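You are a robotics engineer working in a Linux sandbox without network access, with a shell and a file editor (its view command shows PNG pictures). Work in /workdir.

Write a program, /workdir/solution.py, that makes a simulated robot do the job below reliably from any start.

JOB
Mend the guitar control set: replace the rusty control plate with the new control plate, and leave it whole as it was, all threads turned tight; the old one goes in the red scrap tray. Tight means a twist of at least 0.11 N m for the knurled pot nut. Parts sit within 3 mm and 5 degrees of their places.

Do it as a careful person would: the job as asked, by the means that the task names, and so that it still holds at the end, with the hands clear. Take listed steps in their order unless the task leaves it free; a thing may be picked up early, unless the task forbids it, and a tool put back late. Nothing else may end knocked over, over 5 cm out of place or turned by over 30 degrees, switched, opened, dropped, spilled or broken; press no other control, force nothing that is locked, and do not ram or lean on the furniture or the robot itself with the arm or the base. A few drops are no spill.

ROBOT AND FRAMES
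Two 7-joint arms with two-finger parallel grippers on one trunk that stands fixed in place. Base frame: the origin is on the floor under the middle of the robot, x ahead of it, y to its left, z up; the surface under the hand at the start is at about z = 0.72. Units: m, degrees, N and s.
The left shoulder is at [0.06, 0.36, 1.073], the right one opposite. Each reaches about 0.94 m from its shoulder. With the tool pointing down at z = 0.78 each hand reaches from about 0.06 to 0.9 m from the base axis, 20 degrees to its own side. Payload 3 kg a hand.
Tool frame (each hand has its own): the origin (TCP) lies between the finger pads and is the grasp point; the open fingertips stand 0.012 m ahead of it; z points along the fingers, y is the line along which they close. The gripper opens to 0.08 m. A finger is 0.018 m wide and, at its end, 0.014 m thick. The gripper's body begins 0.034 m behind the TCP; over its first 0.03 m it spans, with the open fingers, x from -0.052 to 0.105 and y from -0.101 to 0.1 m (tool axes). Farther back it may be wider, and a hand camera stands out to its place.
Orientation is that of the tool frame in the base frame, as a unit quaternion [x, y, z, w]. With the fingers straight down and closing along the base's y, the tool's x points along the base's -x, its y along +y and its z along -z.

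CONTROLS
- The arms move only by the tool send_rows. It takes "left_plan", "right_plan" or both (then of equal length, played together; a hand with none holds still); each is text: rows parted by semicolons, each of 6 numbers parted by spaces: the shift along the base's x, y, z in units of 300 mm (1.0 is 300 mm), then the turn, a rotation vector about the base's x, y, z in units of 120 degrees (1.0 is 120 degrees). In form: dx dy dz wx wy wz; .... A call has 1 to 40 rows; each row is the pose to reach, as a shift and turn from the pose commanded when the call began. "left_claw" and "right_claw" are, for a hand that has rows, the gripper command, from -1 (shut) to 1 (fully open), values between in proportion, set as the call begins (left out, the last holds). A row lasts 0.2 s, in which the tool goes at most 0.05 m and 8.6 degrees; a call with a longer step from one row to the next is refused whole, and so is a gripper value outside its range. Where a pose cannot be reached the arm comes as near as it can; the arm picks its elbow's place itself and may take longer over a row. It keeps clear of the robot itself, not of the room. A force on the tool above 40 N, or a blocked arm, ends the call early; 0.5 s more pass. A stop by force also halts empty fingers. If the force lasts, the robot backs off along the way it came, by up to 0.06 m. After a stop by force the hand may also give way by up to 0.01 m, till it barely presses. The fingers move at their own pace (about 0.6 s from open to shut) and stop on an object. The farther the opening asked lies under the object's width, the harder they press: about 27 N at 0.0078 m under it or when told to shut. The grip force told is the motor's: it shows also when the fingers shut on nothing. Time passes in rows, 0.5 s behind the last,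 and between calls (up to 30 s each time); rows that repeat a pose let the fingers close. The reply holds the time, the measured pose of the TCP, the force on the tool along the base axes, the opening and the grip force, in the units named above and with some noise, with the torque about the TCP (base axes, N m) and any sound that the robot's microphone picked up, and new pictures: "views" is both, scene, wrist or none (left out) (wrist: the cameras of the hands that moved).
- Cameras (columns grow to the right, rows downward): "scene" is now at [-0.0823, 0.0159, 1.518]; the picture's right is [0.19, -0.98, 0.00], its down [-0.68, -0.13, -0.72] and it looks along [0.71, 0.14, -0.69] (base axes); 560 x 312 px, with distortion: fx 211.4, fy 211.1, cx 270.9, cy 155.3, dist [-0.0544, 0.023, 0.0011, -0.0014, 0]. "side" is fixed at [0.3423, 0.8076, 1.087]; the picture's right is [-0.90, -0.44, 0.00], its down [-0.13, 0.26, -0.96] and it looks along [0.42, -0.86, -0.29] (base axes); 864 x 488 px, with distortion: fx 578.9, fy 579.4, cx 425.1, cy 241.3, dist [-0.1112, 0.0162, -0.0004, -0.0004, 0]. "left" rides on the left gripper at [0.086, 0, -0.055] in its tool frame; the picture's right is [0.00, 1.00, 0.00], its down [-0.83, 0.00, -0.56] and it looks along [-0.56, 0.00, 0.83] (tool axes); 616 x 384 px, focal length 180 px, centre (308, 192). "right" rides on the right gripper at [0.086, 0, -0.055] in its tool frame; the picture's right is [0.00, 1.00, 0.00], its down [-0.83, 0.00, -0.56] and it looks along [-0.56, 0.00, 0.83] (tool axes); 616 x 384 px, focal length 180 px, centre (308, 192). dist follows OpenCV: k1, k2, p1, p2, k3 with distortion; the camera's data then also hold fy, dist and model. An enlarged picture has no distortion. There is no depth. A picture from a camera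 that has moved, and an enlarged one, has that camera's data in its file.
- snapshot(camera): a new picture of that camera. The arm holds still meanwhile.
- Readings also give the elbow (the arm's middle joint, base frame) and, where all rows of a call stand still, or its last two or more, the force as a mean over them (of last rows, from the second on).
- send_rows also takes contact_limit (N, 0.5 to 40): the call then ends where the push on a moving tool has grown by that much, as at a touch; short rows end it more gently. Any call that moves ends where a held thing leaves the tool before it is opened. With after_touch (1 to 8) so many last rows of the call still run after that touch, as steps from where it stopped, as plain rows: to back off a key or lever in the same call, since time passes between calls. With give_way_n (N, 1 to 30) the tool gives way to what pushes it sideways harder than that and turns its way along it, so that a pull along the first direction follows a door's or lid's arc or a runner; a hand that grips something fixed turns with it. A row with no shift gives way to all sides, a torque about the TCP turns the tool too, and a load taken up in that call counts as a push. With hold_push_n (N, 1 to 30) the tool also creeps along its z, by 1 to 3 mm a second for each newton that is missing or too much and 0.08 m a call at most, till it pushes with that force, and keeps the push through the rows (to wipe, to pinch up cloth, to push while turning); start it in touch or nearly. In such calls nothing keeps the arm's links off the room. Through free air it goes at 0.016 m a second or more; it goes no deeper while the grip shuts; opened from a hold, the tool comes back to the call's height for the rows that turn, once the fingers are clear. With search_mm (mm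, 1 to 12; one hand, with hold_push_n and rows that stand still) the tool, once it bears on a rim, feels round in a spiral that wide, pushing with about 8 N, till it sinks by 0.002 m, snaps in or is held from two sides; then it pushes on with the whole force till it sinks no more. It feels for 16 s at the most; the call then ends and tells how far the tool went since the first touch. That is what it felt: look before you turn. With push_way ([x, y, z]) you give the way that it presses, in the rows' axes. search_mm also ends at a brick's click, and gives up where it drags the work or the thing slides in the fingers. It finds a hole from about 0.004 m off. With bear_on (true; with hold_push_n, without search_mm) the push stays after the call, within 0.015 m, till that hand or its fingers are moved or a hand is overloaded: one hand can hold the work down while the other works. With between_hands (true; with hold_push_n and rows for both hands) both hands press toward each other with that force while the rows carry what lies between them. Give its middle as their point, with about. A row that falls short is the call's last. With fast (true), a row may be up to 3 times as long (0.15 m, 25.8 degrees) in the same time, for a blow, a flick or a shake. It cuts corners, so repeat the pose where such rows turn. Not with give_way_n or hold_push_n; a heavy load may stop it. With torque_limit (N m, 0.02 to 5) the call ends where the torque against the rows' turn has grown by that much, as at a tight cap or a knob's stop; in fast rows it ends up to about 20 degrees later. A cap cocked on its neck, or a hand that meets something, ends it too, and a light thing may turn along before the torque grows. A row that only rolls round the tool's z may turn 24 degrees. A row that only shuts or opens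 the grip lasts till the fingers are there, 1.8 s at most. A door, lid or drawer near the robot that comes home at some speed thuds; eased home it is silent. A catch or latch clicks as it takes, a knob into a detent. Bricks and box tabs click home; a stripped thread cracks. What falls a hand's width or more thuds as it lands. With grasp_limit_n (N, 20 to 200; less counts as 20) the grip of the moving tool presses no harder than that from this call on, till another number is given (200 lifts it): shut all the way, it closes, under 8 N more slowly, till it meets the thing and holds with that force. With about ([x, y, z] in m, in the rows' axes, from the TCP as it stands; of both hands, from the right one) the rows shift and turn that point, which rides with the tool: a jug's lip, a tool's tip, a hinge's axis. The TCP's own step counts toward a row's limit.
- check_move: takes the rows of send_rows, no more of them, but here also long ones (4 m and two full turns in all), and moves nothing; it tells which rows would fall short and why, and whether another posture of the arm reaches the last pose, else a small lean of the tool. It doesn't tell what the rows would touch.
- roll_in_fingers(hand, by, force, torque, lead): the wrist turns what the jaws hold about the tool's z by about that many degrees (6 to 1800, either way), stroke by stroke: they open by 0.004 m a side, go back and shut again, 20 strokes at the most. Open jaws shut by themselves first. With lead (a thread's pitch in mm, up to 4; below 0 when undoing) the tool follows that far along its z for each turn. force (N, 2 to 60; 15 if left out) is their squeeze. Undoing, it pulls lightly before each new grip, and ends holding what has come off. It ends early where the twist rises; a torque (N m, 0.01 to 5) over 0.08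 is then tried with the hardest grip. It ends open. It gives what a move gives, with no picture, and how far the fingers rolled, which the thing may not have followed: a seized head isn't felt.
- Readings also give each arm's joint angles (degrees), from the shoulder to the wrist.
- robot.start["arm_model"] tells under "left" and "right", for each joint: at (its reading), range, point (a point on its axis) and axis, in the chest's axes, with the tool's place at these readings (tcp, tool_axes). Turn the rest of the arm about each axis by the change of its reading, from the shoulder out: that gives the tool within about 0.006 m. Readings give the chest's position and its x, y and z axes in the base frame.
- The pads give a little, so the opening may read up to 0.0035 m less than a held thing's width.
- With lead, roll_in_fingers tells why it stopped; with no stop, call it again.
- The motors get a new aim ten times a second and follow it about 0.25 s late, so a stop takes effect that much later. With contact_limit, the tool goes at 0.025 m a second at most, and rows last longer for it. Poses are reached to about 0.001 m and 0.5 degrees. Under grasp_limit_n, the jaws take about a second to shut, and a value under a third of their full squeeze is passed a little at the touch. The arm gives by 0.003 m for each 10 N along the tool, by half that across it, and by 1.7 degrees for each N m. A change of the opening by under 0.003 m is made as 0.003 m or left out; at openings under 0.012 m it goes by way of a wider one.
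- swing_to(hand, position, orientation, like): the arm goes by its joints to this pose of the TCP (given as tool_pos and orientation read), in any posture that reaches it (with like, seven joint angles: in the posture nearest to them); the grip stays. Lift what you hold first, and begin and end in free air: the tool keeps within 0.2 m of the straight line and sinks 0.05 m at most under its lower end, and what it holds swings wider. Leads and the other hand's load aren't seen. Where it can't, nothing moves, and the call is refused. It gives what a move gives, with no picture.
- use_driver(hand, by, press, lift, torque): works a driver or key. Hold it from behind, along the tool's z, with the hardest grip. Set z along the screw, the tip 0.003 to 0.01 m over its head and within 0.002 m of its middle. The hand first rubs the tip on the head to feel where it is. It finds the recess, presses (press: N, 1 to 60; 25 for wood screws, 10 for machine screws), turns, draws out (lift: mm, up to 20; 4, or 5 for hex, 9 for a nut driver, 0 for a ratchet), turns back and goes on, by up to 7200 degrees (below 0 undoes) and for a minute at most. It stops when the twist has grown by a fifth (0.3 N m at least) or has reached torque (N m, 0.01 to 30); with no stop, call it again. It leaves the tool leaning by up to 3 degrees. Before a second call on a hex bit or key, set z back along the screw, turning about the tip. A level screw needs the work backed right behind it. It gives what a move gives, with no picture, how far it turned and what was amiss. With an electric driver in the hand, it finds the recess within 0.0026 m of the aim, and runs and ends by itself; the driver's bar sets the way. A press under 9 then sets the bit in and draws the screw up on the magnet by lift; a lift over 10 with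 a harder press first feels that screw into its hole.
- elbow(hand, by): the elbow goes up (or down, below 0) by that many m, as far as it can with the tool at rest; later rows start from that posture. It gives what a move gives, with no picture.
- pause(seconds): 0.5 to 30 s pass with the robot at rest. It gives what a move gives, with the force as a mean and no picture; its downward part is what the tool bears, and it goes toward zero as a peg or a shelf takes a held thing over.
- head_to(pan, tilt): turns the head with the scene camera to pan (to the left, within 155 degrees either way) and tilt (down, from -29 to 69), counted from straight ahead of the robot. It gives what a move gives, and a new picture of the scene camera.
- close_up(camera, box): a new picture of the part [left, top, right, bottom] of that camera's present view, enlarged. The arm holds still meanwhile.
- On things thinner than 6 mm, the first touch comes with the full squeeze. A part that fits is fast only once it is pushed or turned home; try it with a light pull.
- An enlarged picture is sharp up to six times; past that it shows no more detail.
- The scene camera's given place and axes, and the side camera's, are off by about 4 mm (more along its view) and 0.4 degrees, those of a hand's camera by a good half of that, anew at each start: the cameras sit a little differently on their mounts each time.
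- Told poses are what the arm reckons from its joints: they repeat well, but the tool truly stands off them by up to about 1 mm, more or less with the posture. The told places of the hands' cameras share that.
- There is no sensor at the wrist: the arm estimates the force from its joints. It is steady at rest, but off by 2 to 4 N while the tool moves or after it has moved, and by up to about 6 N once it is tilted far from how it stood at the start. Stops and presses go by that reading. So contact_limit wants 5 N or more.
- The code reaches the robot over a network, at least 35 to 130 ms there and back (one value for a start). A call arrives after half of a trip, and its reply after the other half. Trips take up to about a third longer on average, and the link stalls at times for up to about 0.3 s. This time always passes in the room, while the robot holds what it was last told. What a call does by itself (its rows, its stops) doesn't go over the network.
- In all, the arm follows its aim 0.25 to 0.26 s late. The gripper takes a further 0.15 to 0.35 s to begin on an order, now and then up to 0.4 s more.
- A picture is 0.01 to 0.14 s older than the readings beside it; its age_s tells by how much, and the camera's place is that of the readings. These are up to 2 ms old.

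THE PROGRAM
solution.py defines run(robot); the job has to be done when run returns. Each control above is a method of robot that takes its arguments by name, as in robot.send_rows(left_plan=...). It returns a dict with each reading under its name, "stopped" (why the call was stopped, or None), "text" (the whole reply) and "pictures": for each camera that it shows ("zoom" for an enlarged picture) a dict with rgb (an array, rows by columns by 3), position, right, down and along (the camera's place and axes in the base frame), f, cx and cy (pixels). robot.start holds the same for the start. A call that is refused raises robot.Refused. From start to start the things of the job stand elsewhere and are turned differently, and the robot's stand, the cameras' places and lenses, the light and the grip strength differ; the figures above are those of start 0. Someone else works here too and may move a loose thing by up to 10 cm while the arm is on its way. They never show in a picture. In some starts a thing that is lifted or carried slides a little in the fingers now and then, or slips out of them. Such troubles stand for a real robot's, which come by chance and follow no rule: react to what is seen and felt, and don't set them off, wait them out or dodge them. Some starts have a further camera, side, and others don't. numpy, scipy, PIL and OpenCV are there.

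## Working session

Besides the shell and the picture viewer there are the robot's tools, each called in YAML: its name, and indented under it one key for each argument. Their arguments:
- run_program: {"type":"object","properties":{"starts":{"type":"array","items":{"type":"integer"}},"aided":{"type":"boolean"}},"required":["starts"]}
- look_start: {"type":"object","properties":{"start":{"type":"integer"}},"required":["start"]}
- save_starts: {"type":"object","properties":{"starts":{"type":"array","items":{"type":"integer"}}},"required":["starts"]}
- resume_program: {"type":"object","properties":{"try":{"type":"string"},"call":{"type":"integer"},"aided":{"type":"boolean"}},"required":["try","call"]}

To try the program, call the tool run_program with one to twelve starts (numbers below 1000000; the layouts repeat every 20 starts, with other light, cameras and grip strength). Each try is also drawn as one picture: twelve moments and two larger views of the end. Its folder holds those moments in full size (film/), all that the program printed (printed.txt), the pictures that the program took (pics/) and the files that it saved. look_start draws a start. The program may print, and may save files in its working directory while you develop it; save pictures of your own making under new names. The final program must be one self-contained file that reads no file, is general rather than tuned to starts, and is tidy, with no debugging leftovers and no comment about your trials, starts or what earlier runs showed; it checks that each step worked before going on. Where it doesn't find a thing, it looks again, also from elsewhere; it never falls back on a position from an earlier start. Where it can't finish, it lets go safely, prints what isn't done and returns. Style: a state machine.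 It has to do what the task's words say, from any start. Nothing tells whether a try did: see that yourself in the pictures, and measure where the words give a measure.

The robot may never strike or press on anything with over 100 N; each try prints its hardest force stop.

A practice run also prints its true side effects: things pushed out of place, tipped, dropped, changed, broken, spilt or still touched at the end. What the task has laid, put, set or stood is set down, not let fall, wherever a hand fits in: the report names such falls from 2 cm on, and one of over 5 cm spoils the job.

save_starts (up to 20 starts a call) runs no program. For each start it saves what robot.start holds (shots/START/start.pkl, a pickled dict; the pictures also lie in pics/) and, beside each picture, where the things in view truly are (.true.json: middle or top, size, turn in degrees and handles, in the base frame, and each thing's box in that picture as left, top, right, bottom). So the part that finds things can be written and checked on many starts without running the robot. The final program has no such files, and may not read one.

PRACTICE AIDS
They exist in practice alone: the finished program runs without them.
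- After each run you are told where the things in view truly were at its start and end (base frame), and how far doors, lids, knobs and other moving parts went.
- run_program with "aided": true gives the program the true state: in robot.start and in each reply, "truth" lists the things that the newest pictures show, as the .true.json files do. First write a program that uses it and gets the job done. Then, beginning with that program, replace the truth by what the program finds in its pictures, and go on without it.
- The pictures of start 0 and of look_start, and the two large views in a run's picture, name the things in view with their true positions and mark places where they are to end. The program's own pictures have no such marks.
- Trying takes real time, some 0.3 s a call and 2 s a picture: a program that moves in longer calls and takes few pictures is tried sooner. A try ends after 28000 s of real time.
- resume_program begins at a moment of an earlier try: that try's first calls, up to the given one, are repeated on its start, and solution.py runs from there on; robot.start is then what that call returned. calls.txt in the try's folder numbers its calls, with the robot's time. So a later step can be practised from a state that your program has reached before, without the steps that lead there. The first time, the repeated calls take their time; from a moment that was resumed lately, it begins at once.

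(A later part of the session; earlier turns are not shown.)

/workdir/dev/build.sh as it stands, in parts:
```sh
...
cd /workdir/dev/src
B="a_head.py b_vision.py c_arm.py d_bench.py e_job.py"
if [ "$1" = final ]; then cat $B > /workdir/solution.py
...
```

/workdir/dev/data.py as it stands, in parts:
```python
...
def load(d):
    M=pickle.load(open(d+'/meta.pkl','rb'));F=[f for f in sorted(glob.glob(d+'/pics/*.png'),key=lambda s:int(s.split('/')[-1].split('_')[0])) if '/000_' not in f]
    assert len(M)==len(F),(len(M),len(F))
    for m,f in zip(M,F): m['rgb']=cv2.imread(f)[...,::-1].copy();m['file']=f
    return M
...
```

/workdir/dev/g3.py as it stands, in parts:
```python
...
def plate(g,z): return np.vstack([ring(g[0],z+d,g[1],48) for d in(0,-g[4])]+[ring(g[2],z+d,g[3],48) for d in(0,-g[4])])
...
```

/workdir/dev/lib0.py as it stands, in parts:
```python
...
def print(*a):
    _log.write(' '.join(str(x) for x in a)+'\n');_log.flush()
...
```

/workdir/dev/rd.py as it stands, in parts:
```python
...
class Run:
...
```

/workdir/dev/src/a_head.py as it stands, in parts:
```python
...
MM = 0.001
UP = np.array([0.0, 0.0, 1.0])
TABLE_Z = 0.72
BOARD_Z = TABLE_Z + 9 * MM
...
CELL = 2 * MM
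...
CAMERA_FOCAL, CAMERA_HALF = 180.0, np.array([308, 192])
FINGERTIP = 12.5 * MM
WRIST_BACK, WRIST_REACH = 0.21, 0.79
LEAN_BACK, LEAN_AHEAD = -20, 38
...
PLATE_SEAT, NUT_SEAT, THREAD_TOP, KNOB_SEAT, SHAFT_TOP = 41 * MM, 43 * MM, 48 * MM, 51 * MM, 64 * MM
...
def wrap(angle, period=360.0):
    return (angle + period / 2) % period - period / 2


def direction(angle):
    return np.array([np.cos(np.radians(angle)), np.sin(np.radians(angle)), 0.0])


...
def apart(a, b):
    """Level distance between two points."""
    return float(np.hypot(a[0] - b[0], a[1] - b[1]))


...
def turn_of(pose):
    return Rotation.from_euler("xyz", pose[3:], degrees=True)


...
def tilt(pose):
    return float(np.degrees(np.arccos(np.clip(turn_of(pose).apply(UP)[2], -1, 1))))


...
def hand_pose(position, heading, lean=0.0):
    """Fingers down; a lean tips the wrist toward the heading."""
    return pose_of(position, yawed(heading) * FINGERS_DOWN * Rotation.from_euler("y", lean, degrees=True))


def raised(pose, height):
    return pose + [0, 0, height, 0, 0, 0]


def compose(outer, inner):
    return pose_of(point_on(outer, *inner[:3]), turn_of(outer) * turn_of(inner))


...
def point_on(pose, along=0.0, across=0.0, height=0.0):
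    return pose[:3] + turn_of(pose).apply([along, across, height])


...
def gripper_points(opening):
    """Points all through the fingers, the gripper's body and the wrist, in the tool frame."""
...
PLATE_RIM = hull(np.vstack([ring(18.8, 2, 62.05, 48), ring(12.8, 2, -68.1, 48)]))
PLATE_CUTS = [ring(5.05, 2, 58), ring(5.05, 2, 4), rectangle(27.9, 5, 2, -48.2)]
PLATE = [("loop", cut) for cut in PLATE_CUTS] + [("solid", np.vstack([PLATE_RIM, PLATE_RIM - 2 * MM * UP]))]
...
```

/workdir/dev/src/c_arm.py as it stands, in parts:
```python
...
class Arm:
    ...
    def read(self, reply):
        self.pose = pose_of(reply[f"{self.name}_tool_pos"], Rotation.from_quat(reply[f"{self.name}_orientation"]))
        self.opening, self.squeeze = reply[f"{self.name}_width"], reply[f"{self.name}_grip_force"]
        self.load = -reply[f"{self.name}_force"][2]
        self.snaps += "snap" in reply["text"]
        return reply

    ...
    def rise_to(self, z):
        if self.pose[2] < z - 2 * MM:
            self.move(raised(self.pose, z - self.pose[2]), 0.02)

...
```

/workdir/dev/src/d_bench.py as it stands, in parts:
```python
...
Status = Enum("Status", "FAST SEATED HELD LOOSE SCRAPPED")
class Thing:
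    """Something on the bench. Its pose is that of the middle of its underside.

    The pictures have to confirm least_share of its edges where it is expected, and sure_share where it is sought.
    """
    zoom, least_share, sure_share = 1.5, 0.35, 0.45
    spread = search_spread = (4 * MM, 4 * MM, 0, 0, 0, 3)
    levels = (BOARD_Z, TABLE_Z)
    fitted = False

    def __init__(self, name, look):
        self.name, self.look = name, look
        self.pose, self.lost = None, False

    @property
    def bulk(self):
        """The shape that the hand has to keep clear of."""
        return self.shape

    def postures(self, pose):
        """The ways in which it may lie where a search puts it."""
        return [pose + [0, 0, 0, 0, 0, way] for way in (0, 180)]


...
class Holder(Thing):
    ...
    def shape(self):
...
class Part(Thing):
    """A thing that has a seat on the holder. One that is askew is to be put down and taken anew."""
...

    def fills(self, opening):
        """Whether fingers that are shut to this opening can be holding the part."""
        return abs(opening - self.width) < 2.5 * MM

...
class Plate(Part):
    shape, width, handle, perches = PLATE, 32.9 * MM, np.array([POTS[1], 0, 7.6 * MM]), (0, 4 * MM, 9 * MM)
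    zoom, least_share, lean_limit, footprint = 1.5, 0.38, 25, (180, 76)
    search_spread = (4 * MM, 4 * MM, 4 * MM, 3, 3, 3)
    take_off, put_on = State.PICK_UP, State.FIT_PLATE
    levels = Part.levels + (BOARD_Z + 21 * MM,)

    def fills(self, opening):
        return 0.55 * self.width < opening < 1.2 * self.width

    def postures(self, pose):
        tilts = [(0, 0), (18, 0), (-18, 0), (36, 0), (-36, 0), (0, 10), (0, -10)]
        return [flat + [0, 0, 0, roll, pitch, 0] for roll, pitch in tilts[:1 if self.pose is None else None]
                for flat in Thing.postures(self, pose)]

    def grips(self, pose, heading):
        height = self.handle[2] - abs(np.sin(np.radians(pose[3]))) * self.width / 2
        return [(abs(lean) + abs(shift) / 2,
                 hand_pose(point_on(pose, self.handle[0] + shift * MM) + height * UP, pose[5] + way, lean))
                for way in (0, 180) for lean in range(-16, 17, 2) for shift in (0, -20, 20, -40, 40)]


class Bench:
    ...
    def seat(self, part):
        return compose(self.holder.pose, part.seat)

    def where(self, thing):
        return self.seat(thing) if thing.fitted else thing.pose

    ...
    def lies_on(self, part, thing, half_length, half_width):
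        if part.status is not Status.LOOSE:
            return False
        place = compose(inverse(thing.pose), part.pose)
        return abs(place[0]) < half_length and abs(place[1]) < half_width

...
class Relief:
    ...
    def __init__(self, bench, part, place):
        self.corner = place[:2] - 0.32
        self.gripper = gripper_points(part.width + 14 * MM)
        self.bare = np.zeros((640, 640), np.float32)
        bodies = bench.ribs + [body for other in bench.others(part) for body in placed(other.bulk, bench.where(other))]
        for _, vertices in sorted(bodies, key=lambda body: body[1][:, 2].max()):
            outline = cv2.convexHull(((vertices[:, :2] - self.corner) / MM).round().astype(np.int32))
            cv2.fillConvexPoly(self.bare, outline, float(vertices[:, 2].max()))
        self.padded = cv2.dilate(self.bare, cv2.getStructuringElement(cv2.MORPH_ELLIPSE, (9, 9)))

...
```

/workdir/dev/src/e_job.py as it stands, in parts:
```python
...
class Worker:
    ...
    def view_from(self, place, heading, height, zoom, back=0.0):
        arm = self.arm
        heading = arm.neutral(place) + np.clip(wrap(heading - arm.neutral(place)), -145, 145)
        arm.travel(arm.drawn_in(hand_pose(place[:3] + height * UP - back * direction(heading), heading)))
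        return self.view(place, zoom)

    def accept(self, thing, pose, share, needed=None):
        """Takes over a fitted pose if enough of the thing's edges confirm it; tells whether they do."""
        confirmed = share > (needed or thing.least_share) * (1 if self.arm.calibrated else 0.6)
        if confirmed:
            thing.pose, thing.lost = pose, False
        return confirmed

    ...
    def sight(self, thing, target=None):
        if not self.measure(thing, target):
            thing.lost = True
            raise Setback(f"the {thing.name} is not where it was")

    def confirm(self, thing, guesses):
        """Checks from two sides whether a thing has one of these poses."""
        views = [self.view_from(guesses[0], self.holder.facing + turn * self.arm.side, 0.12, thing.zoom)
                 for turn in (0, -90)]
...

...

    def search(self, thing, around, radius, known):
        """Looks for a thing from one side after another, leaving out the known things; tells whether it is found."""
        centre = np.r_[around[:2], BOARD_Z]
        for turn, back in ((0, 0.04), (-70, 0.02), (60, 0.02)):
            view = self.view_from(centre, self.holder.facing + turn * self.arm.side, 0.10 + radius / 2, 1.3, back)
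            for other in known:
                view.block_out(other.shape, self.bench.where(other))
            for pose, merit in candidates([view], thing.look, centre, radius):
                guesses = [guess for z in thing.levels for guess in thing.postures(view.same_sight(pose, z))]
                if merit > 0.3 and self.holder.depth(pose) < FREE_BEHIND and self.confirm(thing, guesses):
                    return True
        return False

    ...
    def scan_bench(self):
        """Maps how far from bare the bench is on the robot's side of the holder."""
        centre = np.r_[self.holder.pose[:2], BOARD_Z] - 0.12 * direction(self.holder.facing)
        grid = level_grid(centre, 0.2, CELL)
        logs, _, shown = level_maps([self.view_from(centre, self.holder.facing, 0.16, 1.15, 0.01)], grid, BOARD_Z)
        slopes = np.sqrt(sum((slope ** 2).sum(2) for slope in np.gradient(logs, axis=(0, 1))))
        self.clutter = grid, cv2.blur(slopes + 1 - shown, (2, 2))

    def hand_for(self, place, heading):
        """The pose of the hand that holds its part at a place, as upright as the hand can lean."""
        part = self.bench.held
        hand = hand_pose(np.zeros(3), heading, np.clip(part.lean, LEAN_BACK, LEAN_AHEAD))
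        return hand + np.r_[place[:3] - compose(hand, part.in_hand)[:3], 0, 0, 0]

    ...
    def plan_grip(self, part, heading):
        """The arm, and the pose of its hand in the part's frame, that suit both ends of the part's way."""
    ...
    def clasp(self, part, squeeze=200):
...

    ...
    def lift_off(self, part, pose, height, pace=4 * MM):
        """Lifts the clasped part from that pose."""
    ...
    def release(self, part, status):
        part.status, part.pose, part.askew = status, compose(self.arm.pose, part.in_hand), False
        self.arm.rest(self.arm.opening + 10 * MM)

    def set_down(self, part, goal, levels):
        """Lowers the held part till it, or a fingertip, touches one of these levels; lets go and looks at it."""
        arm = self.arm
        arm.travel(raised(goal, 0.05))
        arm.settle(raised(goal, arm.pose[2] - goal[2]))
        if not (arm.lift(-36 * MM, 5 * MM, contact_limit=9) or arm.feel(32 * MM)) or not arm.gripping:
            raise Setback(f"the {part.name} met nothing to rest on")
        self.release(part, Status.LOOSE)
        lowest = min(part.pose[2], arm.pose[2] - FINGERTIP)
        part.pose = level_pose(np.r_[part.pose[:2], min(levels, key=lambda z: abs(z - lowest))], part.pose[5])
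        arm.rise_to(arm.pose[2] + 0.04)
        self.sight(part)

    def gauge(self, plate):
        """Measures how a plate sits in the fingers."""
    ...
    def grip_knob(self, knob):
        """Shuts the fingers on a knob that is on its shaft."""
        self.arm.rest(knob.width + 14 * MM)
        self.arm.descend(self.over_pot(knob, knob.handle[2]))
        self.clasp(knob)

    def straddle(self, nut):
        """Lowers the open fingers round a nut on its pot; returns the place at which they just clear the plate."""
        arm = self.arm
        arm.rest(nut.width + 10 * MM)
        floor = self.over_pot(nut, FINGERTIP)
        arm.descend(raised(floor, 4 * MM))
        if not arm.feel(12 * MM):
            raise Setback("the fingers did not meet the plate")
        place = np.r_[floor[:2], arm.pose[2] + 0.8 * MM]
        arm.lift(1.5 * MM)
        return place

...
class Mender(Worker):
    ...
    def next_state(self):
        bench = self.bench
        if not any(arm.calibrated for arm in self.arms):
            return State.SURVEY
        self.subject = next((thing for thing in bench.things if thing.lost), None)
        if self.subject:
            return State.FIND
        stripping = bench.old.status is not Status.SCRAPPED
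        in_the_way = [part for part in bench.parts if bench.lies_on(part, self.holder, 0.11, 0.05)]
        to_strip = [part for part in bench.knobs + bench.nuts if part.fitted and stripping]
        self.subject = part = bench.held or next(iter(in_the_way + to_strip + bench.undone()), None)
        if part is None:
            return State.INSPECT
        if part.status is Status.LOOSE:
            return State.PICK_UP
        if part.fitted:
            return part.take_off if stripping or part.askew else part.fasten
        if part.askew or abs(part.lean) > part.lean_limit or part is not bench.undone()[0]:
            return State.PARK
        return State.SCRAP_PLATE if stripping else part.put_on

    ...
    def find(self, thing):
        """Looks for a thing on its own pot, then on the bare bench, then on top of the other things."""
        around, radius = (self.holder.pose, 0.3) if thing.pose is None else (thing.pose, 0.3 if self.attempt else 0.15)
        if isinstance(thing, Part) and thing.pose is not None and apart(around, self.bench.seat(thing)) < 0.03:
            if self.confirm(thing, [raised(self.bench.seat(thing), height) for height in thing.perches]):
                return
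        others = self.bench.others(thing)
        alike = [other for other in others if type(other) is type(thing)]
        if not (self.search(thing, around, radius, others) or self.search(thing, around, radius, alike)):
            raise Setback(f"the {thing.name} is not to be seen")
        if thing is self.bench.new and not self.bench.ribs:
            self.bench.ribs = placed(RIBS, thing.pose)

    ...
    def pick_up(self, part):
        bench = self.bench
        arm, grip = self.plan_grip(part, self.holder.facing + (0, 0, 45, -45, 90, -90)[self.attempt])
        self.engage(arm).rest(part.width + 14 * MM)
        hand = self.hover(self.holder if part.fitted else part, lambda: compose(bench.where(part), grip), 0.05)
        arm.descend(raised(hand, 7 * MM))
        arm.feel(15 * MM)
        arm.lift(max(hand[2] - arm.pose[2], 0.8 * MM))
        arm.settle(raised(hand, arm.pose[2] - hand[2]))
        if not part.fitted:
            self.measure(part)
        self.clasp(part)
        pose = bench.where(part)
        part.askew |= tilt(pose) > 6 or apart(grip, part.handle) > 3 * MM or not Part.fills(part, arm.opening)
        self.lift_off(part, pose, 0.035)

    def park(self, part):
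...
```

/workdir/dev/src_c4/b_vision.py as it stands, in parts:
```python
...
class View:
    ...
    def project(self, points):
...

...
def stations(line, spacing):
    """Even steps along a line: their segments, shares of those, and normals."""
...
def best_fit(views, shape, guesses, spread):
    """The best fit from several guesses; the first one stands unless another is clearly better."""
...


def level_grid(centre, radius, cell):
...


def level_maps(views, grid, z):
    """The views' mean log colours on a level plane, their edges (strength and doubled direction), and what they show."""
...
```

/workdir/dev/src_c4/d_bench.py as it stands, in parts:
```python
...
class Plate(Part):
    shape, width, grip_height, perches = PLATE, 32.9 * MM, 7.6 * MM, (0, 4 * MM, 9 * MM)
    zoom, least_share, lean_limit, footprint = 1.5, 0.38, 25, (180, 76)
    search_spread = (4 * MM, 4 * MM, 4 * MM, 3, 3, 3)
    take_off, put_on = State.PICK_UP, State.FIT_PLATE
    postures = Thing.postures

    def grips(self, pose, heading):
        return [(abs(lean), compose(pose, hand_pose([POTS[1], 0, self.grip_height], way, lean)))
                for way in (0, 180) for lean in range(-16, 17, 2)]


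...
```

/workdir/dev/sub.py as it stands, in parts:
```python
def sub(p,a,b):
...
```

```bash
cd /workdir/dev && cat >> src/b_vision.py <<'E'


def edge_distances(view):
    """For each of twelve directions, how far every pixel is from an edge that faces that way."""
    logs = 100 * np.log(view.image + 20)
    across, down = (cv2.Sobel(logs, cv2.CV_32F, *order) for order in ((1, 0), (0, 1)))
    edges = (cv2.Canny(across.astype(np.int16), down.astype(np.int16), 25, 50, L2gradient=True) > 0) & (view.open_sight > 0)
    doubled = np.arctan2(2 * (across * down).sum(2), (across ** 2 - down ** 2).sum(2))
    blanks = [~edges | (np.cos(doubled - way * np.pi / 6) < 0.82) for way in range(12)]
    return np.array([cv2.distanceTransform(blank.astype(np.uint8), cv2.DIST_L2, 3) for blank in blanks])


def fallen_plate_poses(views, last, random):
    """Likely poses of a plate that lies anyhow near its last pose: random ones climb toward the pictures' edges."""
    spots, ahead = [], []
    for outline, spacing in [(PLATE_RIM, 11.4 * MM)] + [(cut, 10 * MM) for cut in PLATE_CUTS]:
        line = np.vstack([outline, outline[0]])
        segment, share, normals = stations(line[:, :2], spacing)
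        spots.append(line[segment] * (1 - share) + line[segment + 1] * share)
        ahead.append(spots[-1] + MM * np.cross(UP, np.c_[normals, np.zeros(len(normals))]))
    spots, ahead, maps = np.vstack(spots), np.vstack(ahead), [edge_distances(view) for view in views]
    weights = np.where(abs(spots[:, 0]) > 66 * MM, 3, 1)

    def score(poses, reach):
        turns = Rotation.from_euler("xyz", poses[:, 3:], degrees=True).as_matrix().transpose(0, 2, 1)
        total = 0.0
        for view, distances in zip(views, maps):
            pixels = view.project(poses[:, None, :3] + spots @ turns)
            along = view.project(poses[:, None, :3] + ahead @ turns) - pixels
            way = np.round(np.arctan2(along[..., 0], -along[..., 1]) * 12 / np.pi).astype(int) % 12
            index = np.clip(pixels, 0, np.array(distances.shape[:0:-1]) - 1).round().astype(int)
            total += np.maximum(1 - distances[way, index[..., 1], index[..., 0]] / reach, 0) @ weights
        return total

    poses = random.normal([*last[:2], 0, 0, 0, last[5]], [0.02, 0.02, 0, 32, 8, 18], (50000, 6))
    poses[:, 2] = random.uniform(TABLE_Z, BOARD_Z + SHAFT_TOP + 5 * MM, len(poses))
    for reach, keep in ((12, 600), (9, 300), (7, 150), (5, 80), (4, 40)):
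        poses = poses[np.argsort(-score(poses, reach))[:keep]]
        for _ in range(3):
            steps = random.normal(0, np.array([4 * MM] * 3 + [14, 4, 4]) * (reach - 2) / 10, (12, keep, 6))
            trials = np.concatenate([[poses], poses + steps])
            trials[..., 3] = np.clip(trials[..., 3], -90, 90)
            poses = trials[score(trials.reshape(-1, 6), reach).reshape(-1, keep).argmax(0), np.arange(keep)]
    return poses[np.argsort(-score(poses, 3))]
E
python3 - <<'E'
from sub import sub
D='d_bench.py';J='e_job.py'
sub(D,'''    levels = Part.levels + (BOARD_Z + 21 * MM,)

    def fills(self, opening):
        return 0.55 * self.width < opening < 1.2 * self.width

    def postures(self, pose):
        tilts = [(0, 0), (18, 0), (-18, 0), (36, 0), (-36, 0), (0, 10), (0, -10)]
        return [flat + [0, 0, 0, roll, pitch, 0] for roll, pitch in tilts[:1 if self.pose is None else None]
                for flat in Thing.postures(self, pose)]
''','''    postures = Thing.postures

    def fills(self, opening):
        """A plate that lies aslant tips up between the fingers, and may end gripped by its faces."""
        return 1.2 * MM < opening < 3.2 * MM or 12 * MM < opening < 40 * MM if self.askew else super().fills(opening)
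''')
sub(D,'for shift in (0, -20, 20, -40, 40)]','for shift in (0, -20, 20, -40, 40, 55)]')
sub(D,'zoom, least_share, lean_limit, footprint = 1.5, 0.38, 25, (180, 76)','zoom, least_share, lean_limit, footprint = 1.5, 0.5, 25, (180, 76)')
sub(D,'gripper_points(part.width + 14 * MM)','gripper_points(part.width + PLAY)')
sub(D,'''    def fills(self, opening):
        """Whether''','''    @property
    def list(self):
        """How far the held part is tipped toward one finger."""
        return float(np.degrees(np.arcsin(np.clip(turn_of(self.in_hand).apply(UP)[1], -1, 1))))

    def fills(self, opening):
        """Whether'''.replace('def list','def cant'))
sub('a_head.py','FINGERTIP = 12.5 * MM','FINGERTIP, PLAY = 12.5 * MM, 10 * MM')
s=open('src/e_job.py').read()
s=s.replace('nut.width + 10 * MM','nut.width + PLAY').replace('arm.opening + 10 * MM','arm.opening + PLAY').replace('knob.width + 14 * MM','knob.width + PLAY').replace('part.width + 14 * MM','part.width + PLAY')
open('src/e_job.py','w').write(s)
sub(J,'''    def search(self, thing, around, radius, known):
        """Looks for a thing from one side after another, leaving out the known things; tells whether it is found."""
        centre = np.r_[around[:2], BOARD_Z]
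        for turn, back in ((0, 0.04), (-70, 0.02), (60, 0.02)):
            view = self.view_from(centre, self.holder.facing + turn * self.arm.side, 0.10 + radius / 2, 1.3, back)
''','''    def views_round(self, centre, radius):
        """Wide views of a part of the bench, from one side after another."""
        for turn, back in ((0, 0.04), (-70, 0.02), (60, 0.02)):
            yield self.view_from(centre, self.holder.facing + turn * self.arm.side, 0.10 + radius / 2, 1.3, back)

    def trace(self, plate):
        """Looks for a plate that has fallen; tells whether it is found."""
        views = list(self.views_round(np.r_[plate.pose[:2], BOARD_Z], 0.15))
        guesses = fallen_plate_poses(views, plate.pose, np.random.default_rng(self.attempt))
        return self.accept(plate, *best_fit(views, plate.shape, guesses, plate.search_spread), 0.75 - 0.03 * self.attempt)

    def search(self, thing, around, radius, known):
        """Looks for a thing that stands level, leaving out the known things; tells whether it is found."""
        centre = np.r_[around[:2], BOARD_Z]
        for view in self.views_round(centre, radius):
''')
sub(J,'''        if isinstance(thing, Part) and thing.pose is not None and apart(around, self.bench.seat(thing)) < 0.03:
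            if self.confirm(thing, [raised(self.bench.seat(thing), height) for height in thing.perches]):
                return
''','''        if isinstance(thing, Plate):
            if thing.pose is not None and self.trace(thing):
                return
        elif isinstance(thing, Part) and apart(around, self.bench.seat(thing)) < 0.03:
            if self.confirm(thing, [raised(self.bench.seat(thing), height) for height in thing.perches]):
                return
''')
sub(J,'"""Looks for a thing on its own pot, then on the bare bench, then on top of the other things."""','"""Looks for a thing where it would fall, then on the bare bench, then on top of the other things."""')
sub(J,'''        grid = level_grid(centre, 0.2, CELL)
        logs, _, shown = level_maps([self.view_from(centre, self.holder.facing, 0.16, 1.15, 0.01)], grid, BOARD_Z)
''','''        grid, facing = level_grid(centre, 0.25, CELL), self.holder.facing
        views = [self.view_from(centre + aside * direction(facing + 90), facing, 0.16, 1.15, 0.01)
                 for aside in ((-0.08, 0.08) if isinstance(self.bench.held, Plate) else (0,))]
        logs, _, shown = level_maps(views, grid, BOARD_Z)
''')
sub(J,'''        hand = hand_pose(np.zeros(3), heading, np.clip(part.lean, LEAN_BACK, LEAN_AHEAD))
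''','''        hand = compose(hand_pose(np.zeros(3), heading, np.clip(part.lean, LEAN_BACK, LEAN_AHEAD)),
                       np.array([0, 0, 0, np.clip(-part.cant, -12, 12), 0, 0]))
''')
sub(J,'''        self.release(part, Status.LOOSE)
        lowest =''','''        part.lost = part.askew
        self.release(part, Status.LOOSE)
        lowest =''')
sub(J,'''        arm.rise_to(arm.pose[2] + 0.04)
        self.sight(part)
''','''        arm.rise_to(arm.pose[2] + 0.04)
        if not part.lost:
            self.sight(part)
''')
sub(J,'''        self.clasp(part)
        pose = bench.where(part)
        part.askew |= tilt(pose) > 6 or apart(grip, part.handle) > 3 * MM or not Part.fills(part, arm.opening)
        self.lift_off(part, pose, 0.035)
''','''        part.askew |= tilt(bench.where(part)) > 6 or apart(grip, part.handle) > 3 * MM
        self.clasp(part)
        self.lift_off(part, bench.where(part), 0.035)
''')
sub(J,'''        bench = self.bench
        arm, grip = self.plan_grip(''','''        """Takes up a part. A rusty plate that has fallen into the tray, and defies the fingers there, is left."""
        bench = self.bench
        if part is bench.old and self.attempt > 1 and bench.lies_on(part, bench.tray, 0.03, 0.035):
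            part.status = Status.SCRAPPED
            return
        arm, grip = self.plan_grip(''')
sub(J,'if merit > 0.3 and','if merit > 0.5 - 0.1 * self.attempt and')
E
sed -i 's/0.5 - 0.1 \* self.attempt and/max(0.5 - 0.1 * self.attempt, 0.3) and/' src/e_job.py
./build.sh x3.py
cat > sw3.py <<'E'
from rd import *
import time
C=pickle.load(open('fall.pkl','rb'))
for c in C:
    R=Run(c['run']);V=[R.view(k) for k in c['views']];tr=c['truth'];out=[];t0=time.time()
    for k in range(3):
        g=np.random.default_rng(k);ar=np.array(c['around'])
        if k: ar[:2]=tr[0][:2]+.03*direction(g.uniform(0,360))[:2];ar[5]=tr[1]+g.choice([-30,30])
        p,q=best_fit(V,PLATE,fallen_plate_poses(V,ar,g),(4*MM,4*MM,4*MM,3,3,3))
        out.append(f"{'+' if np.linalg.norm(point_on(p,0,0,MM)-tr[0])<.006 and abs(wrap(p[5]-tr[1]))<5 else '-'}{q:.2f}/{tilt(p):.0f}")
    print(c['run'],tr[2],*out,round((time.time()-t0)/3,1))
E
python3 sw3.py
```

```text
1454 /workdir/solution.py
028_start0 12.0 +0.83/13 +0.84/13 +0.83/13 6.6
028_start10 90.0 +0.68/82 +0.70/94 +0.70/94 6.5
028_start2 35.0 +0.87/37 +0.87/36 +0.87/36 6.3
028_start4 35.0 +0.89/36 +0.88/36 +0.90/36 6.1
028_start7 12.0 +0.81/15 +0.80/12 +0.81/14 6.0
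030_start0 0.0 +0.86/1 +0.86/0 +0.85/1 5.6
030_start10 0.0 +0.77/3 +0.77/1 +0.77/4 5.6
030_start13 0.0 +0.79/2 +0.81/4 +0.80/6 5.6
030_start2 90.0 +0.84/88 +0.84/88 +0.85/88 5.5
030_start4 22.0 +0.87/24 +0.87/23 +0.88/24 6.3
030_start7 90.0 +0.69/79 +0.69/79 +0.68/79 6.0
030_start9 0.0 +0.88/1 +0.87/0 +0.87/0 6.0
```

run_program:
  starts: [2,4,7,9,10,0,13]
  aided: true

```text
start 2: the program ran to its end; ended at 482 s after 271 calls; force stops 0; side effects: cp old was dropped, not set down; rusty control plate was let fall 12 cm into its place; picture: runs/031_start2/film.png
truly, at the start (base frame, m): new control plate middle [0.545, 0.165, 0.739], turned -90.0 degrees; knurled pot nut middle [0.585, -0.034, 0.775], turned -90.0 degrees; knurled control knob middle [0.585, -0.034, 0.79], turned -90.0 degrees; knurled pot nut middle [0.585, -0.088, 0.775], turned -90.0 degrees; knurled control knob middle [0.585, -0.088, 0.79], turned -90.0 degrees; rusty control plate middle [0.585, -0.03, 0.771], turned -90.0 degrees; scrap tray top [0.595, -0.23, 0.733], turned -90.0 degrees; red scrap tray middle [0.595, -0.23, 0.74], turned -90.0 degrees; harness holder middle [0.585, -0.03, 0.761], turned -90.0 degrees; repair parts board middle [0.595, -0.03, 0.729], turned -90.0 degrees; blue flannel middle [0.73, -0.451, 0.737], its own corners [[0.7, -0.378, 0.721], [0.656, -0.479, 0.722], [0.753, -0.547, 0.727], [0.804, -0.371, 0.723]], 30% lying open; repair leaflet middle [0.844, -0.12, 0.853], turned -89.0 degrees; red tape gun middle [0.93, 0.396, 0.749], turned -90.0 degrees
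truly, at the end (base frame, m): new control plate middle [0.545, 0.165, 0.739], turned -90.0 degrees; knurled pot nut middle [0.435, 0.01, 0.723], turned 67.0 degrees; knurled control knob middle [0.431, -0.064, 0.73], turned -90.0 degrees; knurled pot nut middle [0.399, -0.128, 0.723], turned 77.0 degrees; knurled control knob middle [0.457, -0.067, 0.73], turned -93.0 degrees; rusty control plate middle [0.498, -0.059, 0.732], turned -127.0 degrees; scrap tray top [0.595, -0.23, 0.733], turned -90.0 degrees; red scrap tray middle [0.595, -0.23, 0.74], turned -90.0 degrees; blue flannel middle [0.73, -0.451, 0.737], its own corners [[0.7, -0.378, 0.721], [0.656, -0.479, 0.722], [0.753, -0.547, 0.727], [0.804, -0.371, 0.723]], 30% lying open
DROP 62 park middle knob
! 64 park the middle knob met nothing to rest on
DROP 207 park rusty plate
! 224 pick_up the right hand was stopped on its way
! 236 pick_up the rusty plate is not in the fingers
! 241 pick_up the rusty plate is not where it was
! 254 pick_up the right hand was stopped on its way
! 260 pick_up the right hand was stopped on its way
! 266 pick_up the right hand was stopped on its way
Stopped: the right hand was stopped on its way. Not done: rusty plate, new plate, outer nut, middle nut, outer knob, middle knob.
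calls 271 t 482.0 cpu 24

start 4: the program ran to its end; ended at 633 s after 374 calls; force stops 0; side effects: none; picture: runs/031_start4/film.png
truly, at the start (base frame, m): new control plate middle [0.545, 0.265, 0.739], turned -90.0 degrees; knurled pot nut middle [0.585, 0.066, 0.775], turned -90.0 degrees; knurled control knob middle [0.585, 0.066, 0.79], turned -90.0 degrees; knurled pot nut middle [0.585, 0.012, 0.775], turned -90.0 degrees; knurled control knob middle [0.585, 0.012, 0.79], turned -90.0 degrees; rusty control plate middle [0.585, 0.07, 0.771], turned -90.0 degrees; scrap tray top [0.595, -0.13, 0.733], turned -90.0 degrees; red scrap tray middle [0.595, -0.13, 0.74], turned -90.0 degrees; harness holder middle [0.585, 0.07, 0.761], turned -90.0 degrees; repair parts board middle [0.595, 0.07, 0.729], turned -90.0 degrees; repair leaflet middle [0.818, 0.003, 0.853], turned -90.0 degrees; blue flannel middle [0.73, -0.351, 0.737], its own corners [[0.7, -0.278, 0.721], [0.656, -0.378, 0.722], [0.753, -0.447, 0.727], [0.804, -0.271, 0.723]], 30% lying open
truly, at the end (base frame, m): new control plate middle [0.524, 0.155, 0.735], turned -85.0 degrees; knurled pot nut middle [0.464, 0.073, 0.723], turned 112.0 degrees; knurled control knob middle [0.435, 0.124, 0.73], turned -87.0 degrees; knurled pot nut middle [0.465, 0.026, 0.723], turned 112.0 degrees; knurled control knob middle [0.43, 0.011, 0.73], turned -90.0 degrees; rusty control plate middle [0.592, -0.131, 0.734], turned 180.0 degrees; scrap tray top [0.595, -0.13, 0.733], turned -90.0 degrees; blue flannel middle [0.73, -0.351, 0.737], its own corners [[0.7, -0.278, 0.721], [0.656, -0.378, 0.722], [0.753, -0.447, 0.727], [0.804, -0.271, 0.723]], 30% lying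 open
DROP 195 park middle nut
DROP 233 park rusty plate
! 260 park there is no bare place for the rusty plate
! 265 park there is no bare place for the rusty plate
! 333 pick_up the left hand was stopped on its way
! 341 pick_up the left hand was stopped on its way
! 349 pick_up the left hand was stopped on its way
! 355 pick_up the left hand was stopped on its way
! 361 pick_up the left hand was stopped on its way
! 369 pick_up the left hand was stopped on its way
Stopped: the left hand was stopped on its way. Not done: new plate, outer nut, middle nut, outer knob, middle knob.
calls 374 t 632.9 cpu 32

start 7: the program ran to its end; ended at 525 s after 305 calls; force stops 0; side effects: cp old was dropped, not set down; rusty control plate was let fall 15 cm into its place; picture: runs/031_start7/film.png
truly, at the start (base frame, m): new control plate middle [0.695, 0.265, 0.739], turned -90.0 degrees; knurled pot nut middle [0.735, 0.066, 0.775], turned -90.0 degrees; knurled control knob middle [0.735, 0.066, 0.79], turned -90.0 degrees; knurled pot nut middle [0.735, 0.012, 0.775], turned -90.0 degrees; knurled control knob middle [0.735, 0.012, 0.79], turned -90.0 degrees; rusty control plate middle [0.735, 0.07, 0.771], turned -90.0 degrees; scrap tray top [0.745, -0.13, 0.733], turned -90.0 degrees; red scrap tray middle [0.745, -0.13, 0.74], turned -90.0 degrees; harness holder middle [0.735, 0.07, 0.761], turned -90.0 degrees; repair parts board middle [0.745, 0.07, 0.729], turned -90.0 degrees; blue flannel middle [0.88, -0.351, 0.737], its own corners [[0.85, -0.278, 0.721], [0.806, -0.378, 0.722], [0.903, -0.447, 0.727], [0.954, -0.271, 0.723]], 30% lying open; repair leaflet middle [1.008, 0.019, 0.853], turned -98.0 degrees
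truly, at the end (base frame, m): new control plate middle [0.695, 0.265, 0.739], turned -90.0 degrees; knurled pot nut middle [0.578, 0.09, 0.723], turned -68.0 degrees; knurled control knob middle [0.579, 0.018, 0.73], turned -91.0 degrees; knurled pot nut middle [0.615, -0.056, 0.723], turned 112.0 degrees; knurled control knob middle [0.612, 0.028, 0.73], turned -90.0 degrees; rusty control plate middle [0.621, 0.151, 0.732], turned 0.0 degrees; scrap tray top [0.745, -0.13, 0.733], turned -90.0 degrees
! 251 park there is no bare place for the rusty plate
DROP 253 park rusty plate
! 280 park there is no bare place for the rusty plate
! 285 park there is no bare place for the rusty plate
! 290 park there is no bare place for the rusty plate
! 295 park there is no bare place for the rusty plate
! 300 park there is no bare place for the rusty plate
Stopped: there is no bare place for the rusty plate. Not done: rusty plate, new plate, outer nut, middle nut, outer knob, middle knob.
calls 305 t 525.3 cpu 16

start 9: the program ran to its end; ended at 1047 s after 607 calls; force stops 0; side effects: none; picture: runs/031_start9/film.png
truly, at the start (base frame, m): new control plate middle [0.545, 0.165, 0.739], turned -90.0 degrees; knurled pot nut middle [0.585, -0.034, 0.775], turned -90.0 degrees; knurled control knob middle [0.585, -0.034, 0.79], turned -90.0 degrees; knurled pot nut middle [0.585, -0.088, 0.775], turned -90.0 degrees; knurled control knob middle [0.585, -0.088, 0.79], turned -90.0 degrees; rusty control plate middle [0.585, -0.03, 0.771], turned -90.0 degrees; scrap tray top [0.595, -0.23, 0.733], turned -90.0 degrees; red scrap tray middle [0.595, -0.23, 0.74], turned -90.0 degrees; harness holder middle [0.585, -0.03, 0.761], turned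 -90.0 degrees; repair parts board middle [0.595, -0.03, 0.729], turned -90.0 degrees; blue flannel middle [0.73, -0.451, 0.737], its own corners [[0.7, -0.378, 0.721], [0.656, -0.478, 0.722], [0.753, -0.547, 0.727], [0.804, -0.371, 0.723]], 30% lying open; repair leaflet middle [0.828, -0.04, 0.853], turned -88.0 degrees
truly, at the end (base frame, m): new control plate middle [0.584, -0.031, 0.771], turned -90.0 degrees; knurled pot nut middle [0.584, -0.034, 0.775], turned 91.0 degrees; knurled control knob middle [0.584, -0.034, 0.79], turned -88.0 degrees; knurled pot nut middle [0.583, -0.088, 0.775], turned -152.0 degrees; knurled control knob middle [0.583, -0.088, 0.79], turned -89.0 degrees; rusty control plate middle [0.592, -0.23, 0.734], turned -180.0 degrees; scrap tray top [0.595, -0.23, 0.733], turned -90.0 degrees; red scrap tray middle [0.595, -0.23, 0.74], turned -90.0 degrees; blue flannel middle [0.73, -0.451, 0.737], its own corners [[0.7, -0.378, 0.721], [0.656, -0.478, 0.722], [0.753, -0.547, 0.727], [0.804, -0.371, 0.723]], 30% lying open
DROP 57 park middle knob
DROP 122 park outer nut
DROP 240 scrap_plate rusty plate
DROP 301 fit_plate new plate
DROP 447 start_nut middle nut
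The new plate is on, the nuts are tight, the knobs are fast and the rusty plate is in the tray.
calls 607 t 1047.1 cpu 33

start 10: the program ran to its end; ended at 548 s after 297 calls; force stops 0; side effects: none; picture: runs/031_start10/film.png
truly, at the start (base frame, m): new control plate middle [0.645, 0.215, 0.739], turned -90.0 degrees; knurled pot nut middle [0.685, 0.016, 0.775], turned -90.0 degrees; knurled control knob middle [0.685, 0.016, 0.79], turned -90.0 degrees; knurled pot nut middle [0.685, -0.038, 0.775], turned -90.0 degrees; knurled control knob middle [0.685, -0.038, 0.79], turned -90.0 degrees; rusty control plate middle [0.685, 0.02, 0.771], turned -90.0 degrees; scrap tray top [0.695, -0.18, 0.733], turned -90.0 degrees; harness holder middle [0.685, 0.02, 0.761], turned -90.0 degrees; red scrap tray middle [0.695, -0.18, 0.74], turned -90.0 degrees; repair parts board middle [0.695, 0.02, 0.729], turned -90.0 degrees; repair leaflet middle [0.924, -0.017, 0.853], turned -93.0 degrees; blue flannel middle [0.83, -0.401, 0.737], its own corners [[0.8, -0.328, 0.721], [0.756, -0.429, 0.722], [0.853, -0.497, 0.727], [0.904, -0.321, 0.723]], 30% lying open
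truly, at the end (base frame, m): new control plate middle [0.645, 0.215, 0.739], turned -90.0 degrees; knurled pot nut middle [0.563, 0.09, 0.723], turned 67.0 degrees; knurled control knob middle [0.531, -0.014, 0.73], turned -90.0 degrees; knurled pot nut middle [0.562, -0.106, 0.723], turned 67.0 degrees; knurled control knob middle [0.563, -0.023, 0.73], turned -90.0 degrees; rusty control plate middle [0.558, 0.101, 0.728], turned 0.0 degrees; scrap tray top [0.695, -0.18, 0.733], turned -90.0 degrees
DROP 207 park rusty plate
! 234 park there is no bare place for the rusty plate
! 239 park there is no bare place for the rusty plate
! 244 park there is no bare place for the rusty plate
! 249 park there is no bare place for the rusty plate
! 287 park there is no bare place for the rusty plate
! 292 park there is no bare place for the rusty plate
Stopped: there is no bare place for the rusty plate. Not done: rusty plate, new plate, outer nut, middle nut, outer knob, middle knob.
calls 297 t 548.0 cpu 21

start 0: the program ran to its end; ended at 568 s after 315 calls; force stops 0; side effects: cp old was dropped, not set down; rusty control plate was let fall 8 cm into its place; picture: runs/031_start0/film.png
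truly, at the start (base frame, m): new control plate middle [0.695, 0.315, 0.739], turned -90.0 degrees; knurled pot nut middle [0.735, 0.116, 0.775], turned -90.0 degrees; knurled control knob middle [0.735, 0.116, 0.79], turned -90.0 degrees; knurled pot nut middle [0.735, 0.062, 0.775], turned -90.0 degrees; knurled control knob middle [0.735, 0.062, 0.79], turned -90.0 degrees; rusty control plate middle [0.735, 0.12, 0.771], turned -90.0 degrees; scrap tray top [0.745, -0.08, 0.733], turned -90.0 degrees; red scrap tray middle [0.745, -0.08, 0.74], turned -90.0 degrees
truly, at the end (base frame, m): new control plate middle [0.695, 0.315, 0.739], turned -90.0 degrees; knurled pot nut middle [0.582, 0.168, 0.723], turned 113.0 degrees; knurled control knob middle [0.612, 0.116, 0.73], turned -88.0 degrees; knurled pot nut middle [0.616, -0.007, 0.723], turned 112.0 degrees; knurled control knob middle [0.566, 0.099, 0.729], turned -109.0 degrees; rusty control plate middle [0.682, 0.105, 0.736], turned -88.0 degrees; scrap tray top [0.745, -0.08, 0.733], turned -90.0 degrees
DROP 56 park middle knob
DROP 231 park rusty plate
! 247 pick_up the left hand was stopped on its way
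! 271 pick_up the right hand was stopped on its way
! 281 pick_up the left hand was stopped on its way
! 288 pick_up the left hand was stopped on its way
! 300 pick_up the right hand was stopped on its way
! 310 pick_up the left hand was stopped on its way
Stopped: the left hand was stopped on its way. Not done: rusty plate, new plate, outer nut, middle nut, outer knob, middle knob.
calls 315 t 567.7 cpu 19

start 13: the program ran to its end; ended at 791 s after 462 calls; force stops 0; side effects: none; picture: runs/031_start13/film.png
truly, at the start (base frame, m): new control plate middle [0.645, 0.265, 0.739], turned -90.0 degrees; knurled pot nut middle [0.685, 0.066, 0.775], turned -90.0 degrees; knurled control knob middle [0.685, 0.066, 0.79], turned -90.0 degrees; knurled pot nut middle [0.685, 0.012, 0.775], turned -90.0 degrees; knurled control knob middle [0.685, 0.012, 0.79], turned -90.0 degrees; rusty control plate middle [0.685, 0.07, 0.771], turned -90.0 degrees; scrap tray top [0.695, -0.13, 0.733], turned -90.0 degrees; red scrap tray middle [0.695, -0.13, 0.74], turned -90.0 degrees; harness holder middle [0.685, 0.07, 0.761], turned -90.0 degrees; blue flannel middle [0.83, -0.351, 0.737], its own corners [[0.8, -0.278, 0.721], [0.756, -0.379, 0.722], [0.853, -0.447, 0.727], [0.904, -0.271, 0.723]], 30% lying open; repair parts board middle [0.695, 0.07, 0.729], turned -90.0 degrees
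truly, at the end (base frame, m): new control plate middle [0.629, 0.144, 0.745], turned -87.0 degrees; knurled pot nut middle [0.53, 0.019, 0.723], turned 112.0 degrees; knurled control knob middle [0.612, 0.047, 0.739], turned -91.0 degrees; knurled pot nut middle [0.563, -0.056, 0.723], turned 22.0 degrees; knurled control knob middle [0.563, 0.028, 0.73], turned -91.0 degrees; rusty control plate middle [0.696, -0.13, 0.734], turned 0.0 degrees; scrap tray top [0.695, -0.13, 0.733], turned -90.0 degrees
DROP 56 park middle knob
DROP 244 park rusty plate
! 273 park there is no bare place for the rusty plate
! 278 park there is no bare place for the rusty plate
! 283 park there is no bare place for the rusty plate
! 288 park there is no bare place for the rusty plate
DROP 351 fit_plate new plate
! 371 pick_up the new plate is not in the fingers
! 379 pick_up the new plate is not where it was
! 435 find the new plate is not to be seen
! 445 pick_up the left hand was stopped on its way
! 449 pick_up the left hand was stopped on its way
! 453 pick_up the left hand was stopped on its way
! 457 pick_up the left hand was stopped on its way
Stopped: the left hand was stopped on its way. Not done: new plate, outer nut, middle nut, outer knob, middle knob.
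calls 462 t 791.0 cpu 48
```

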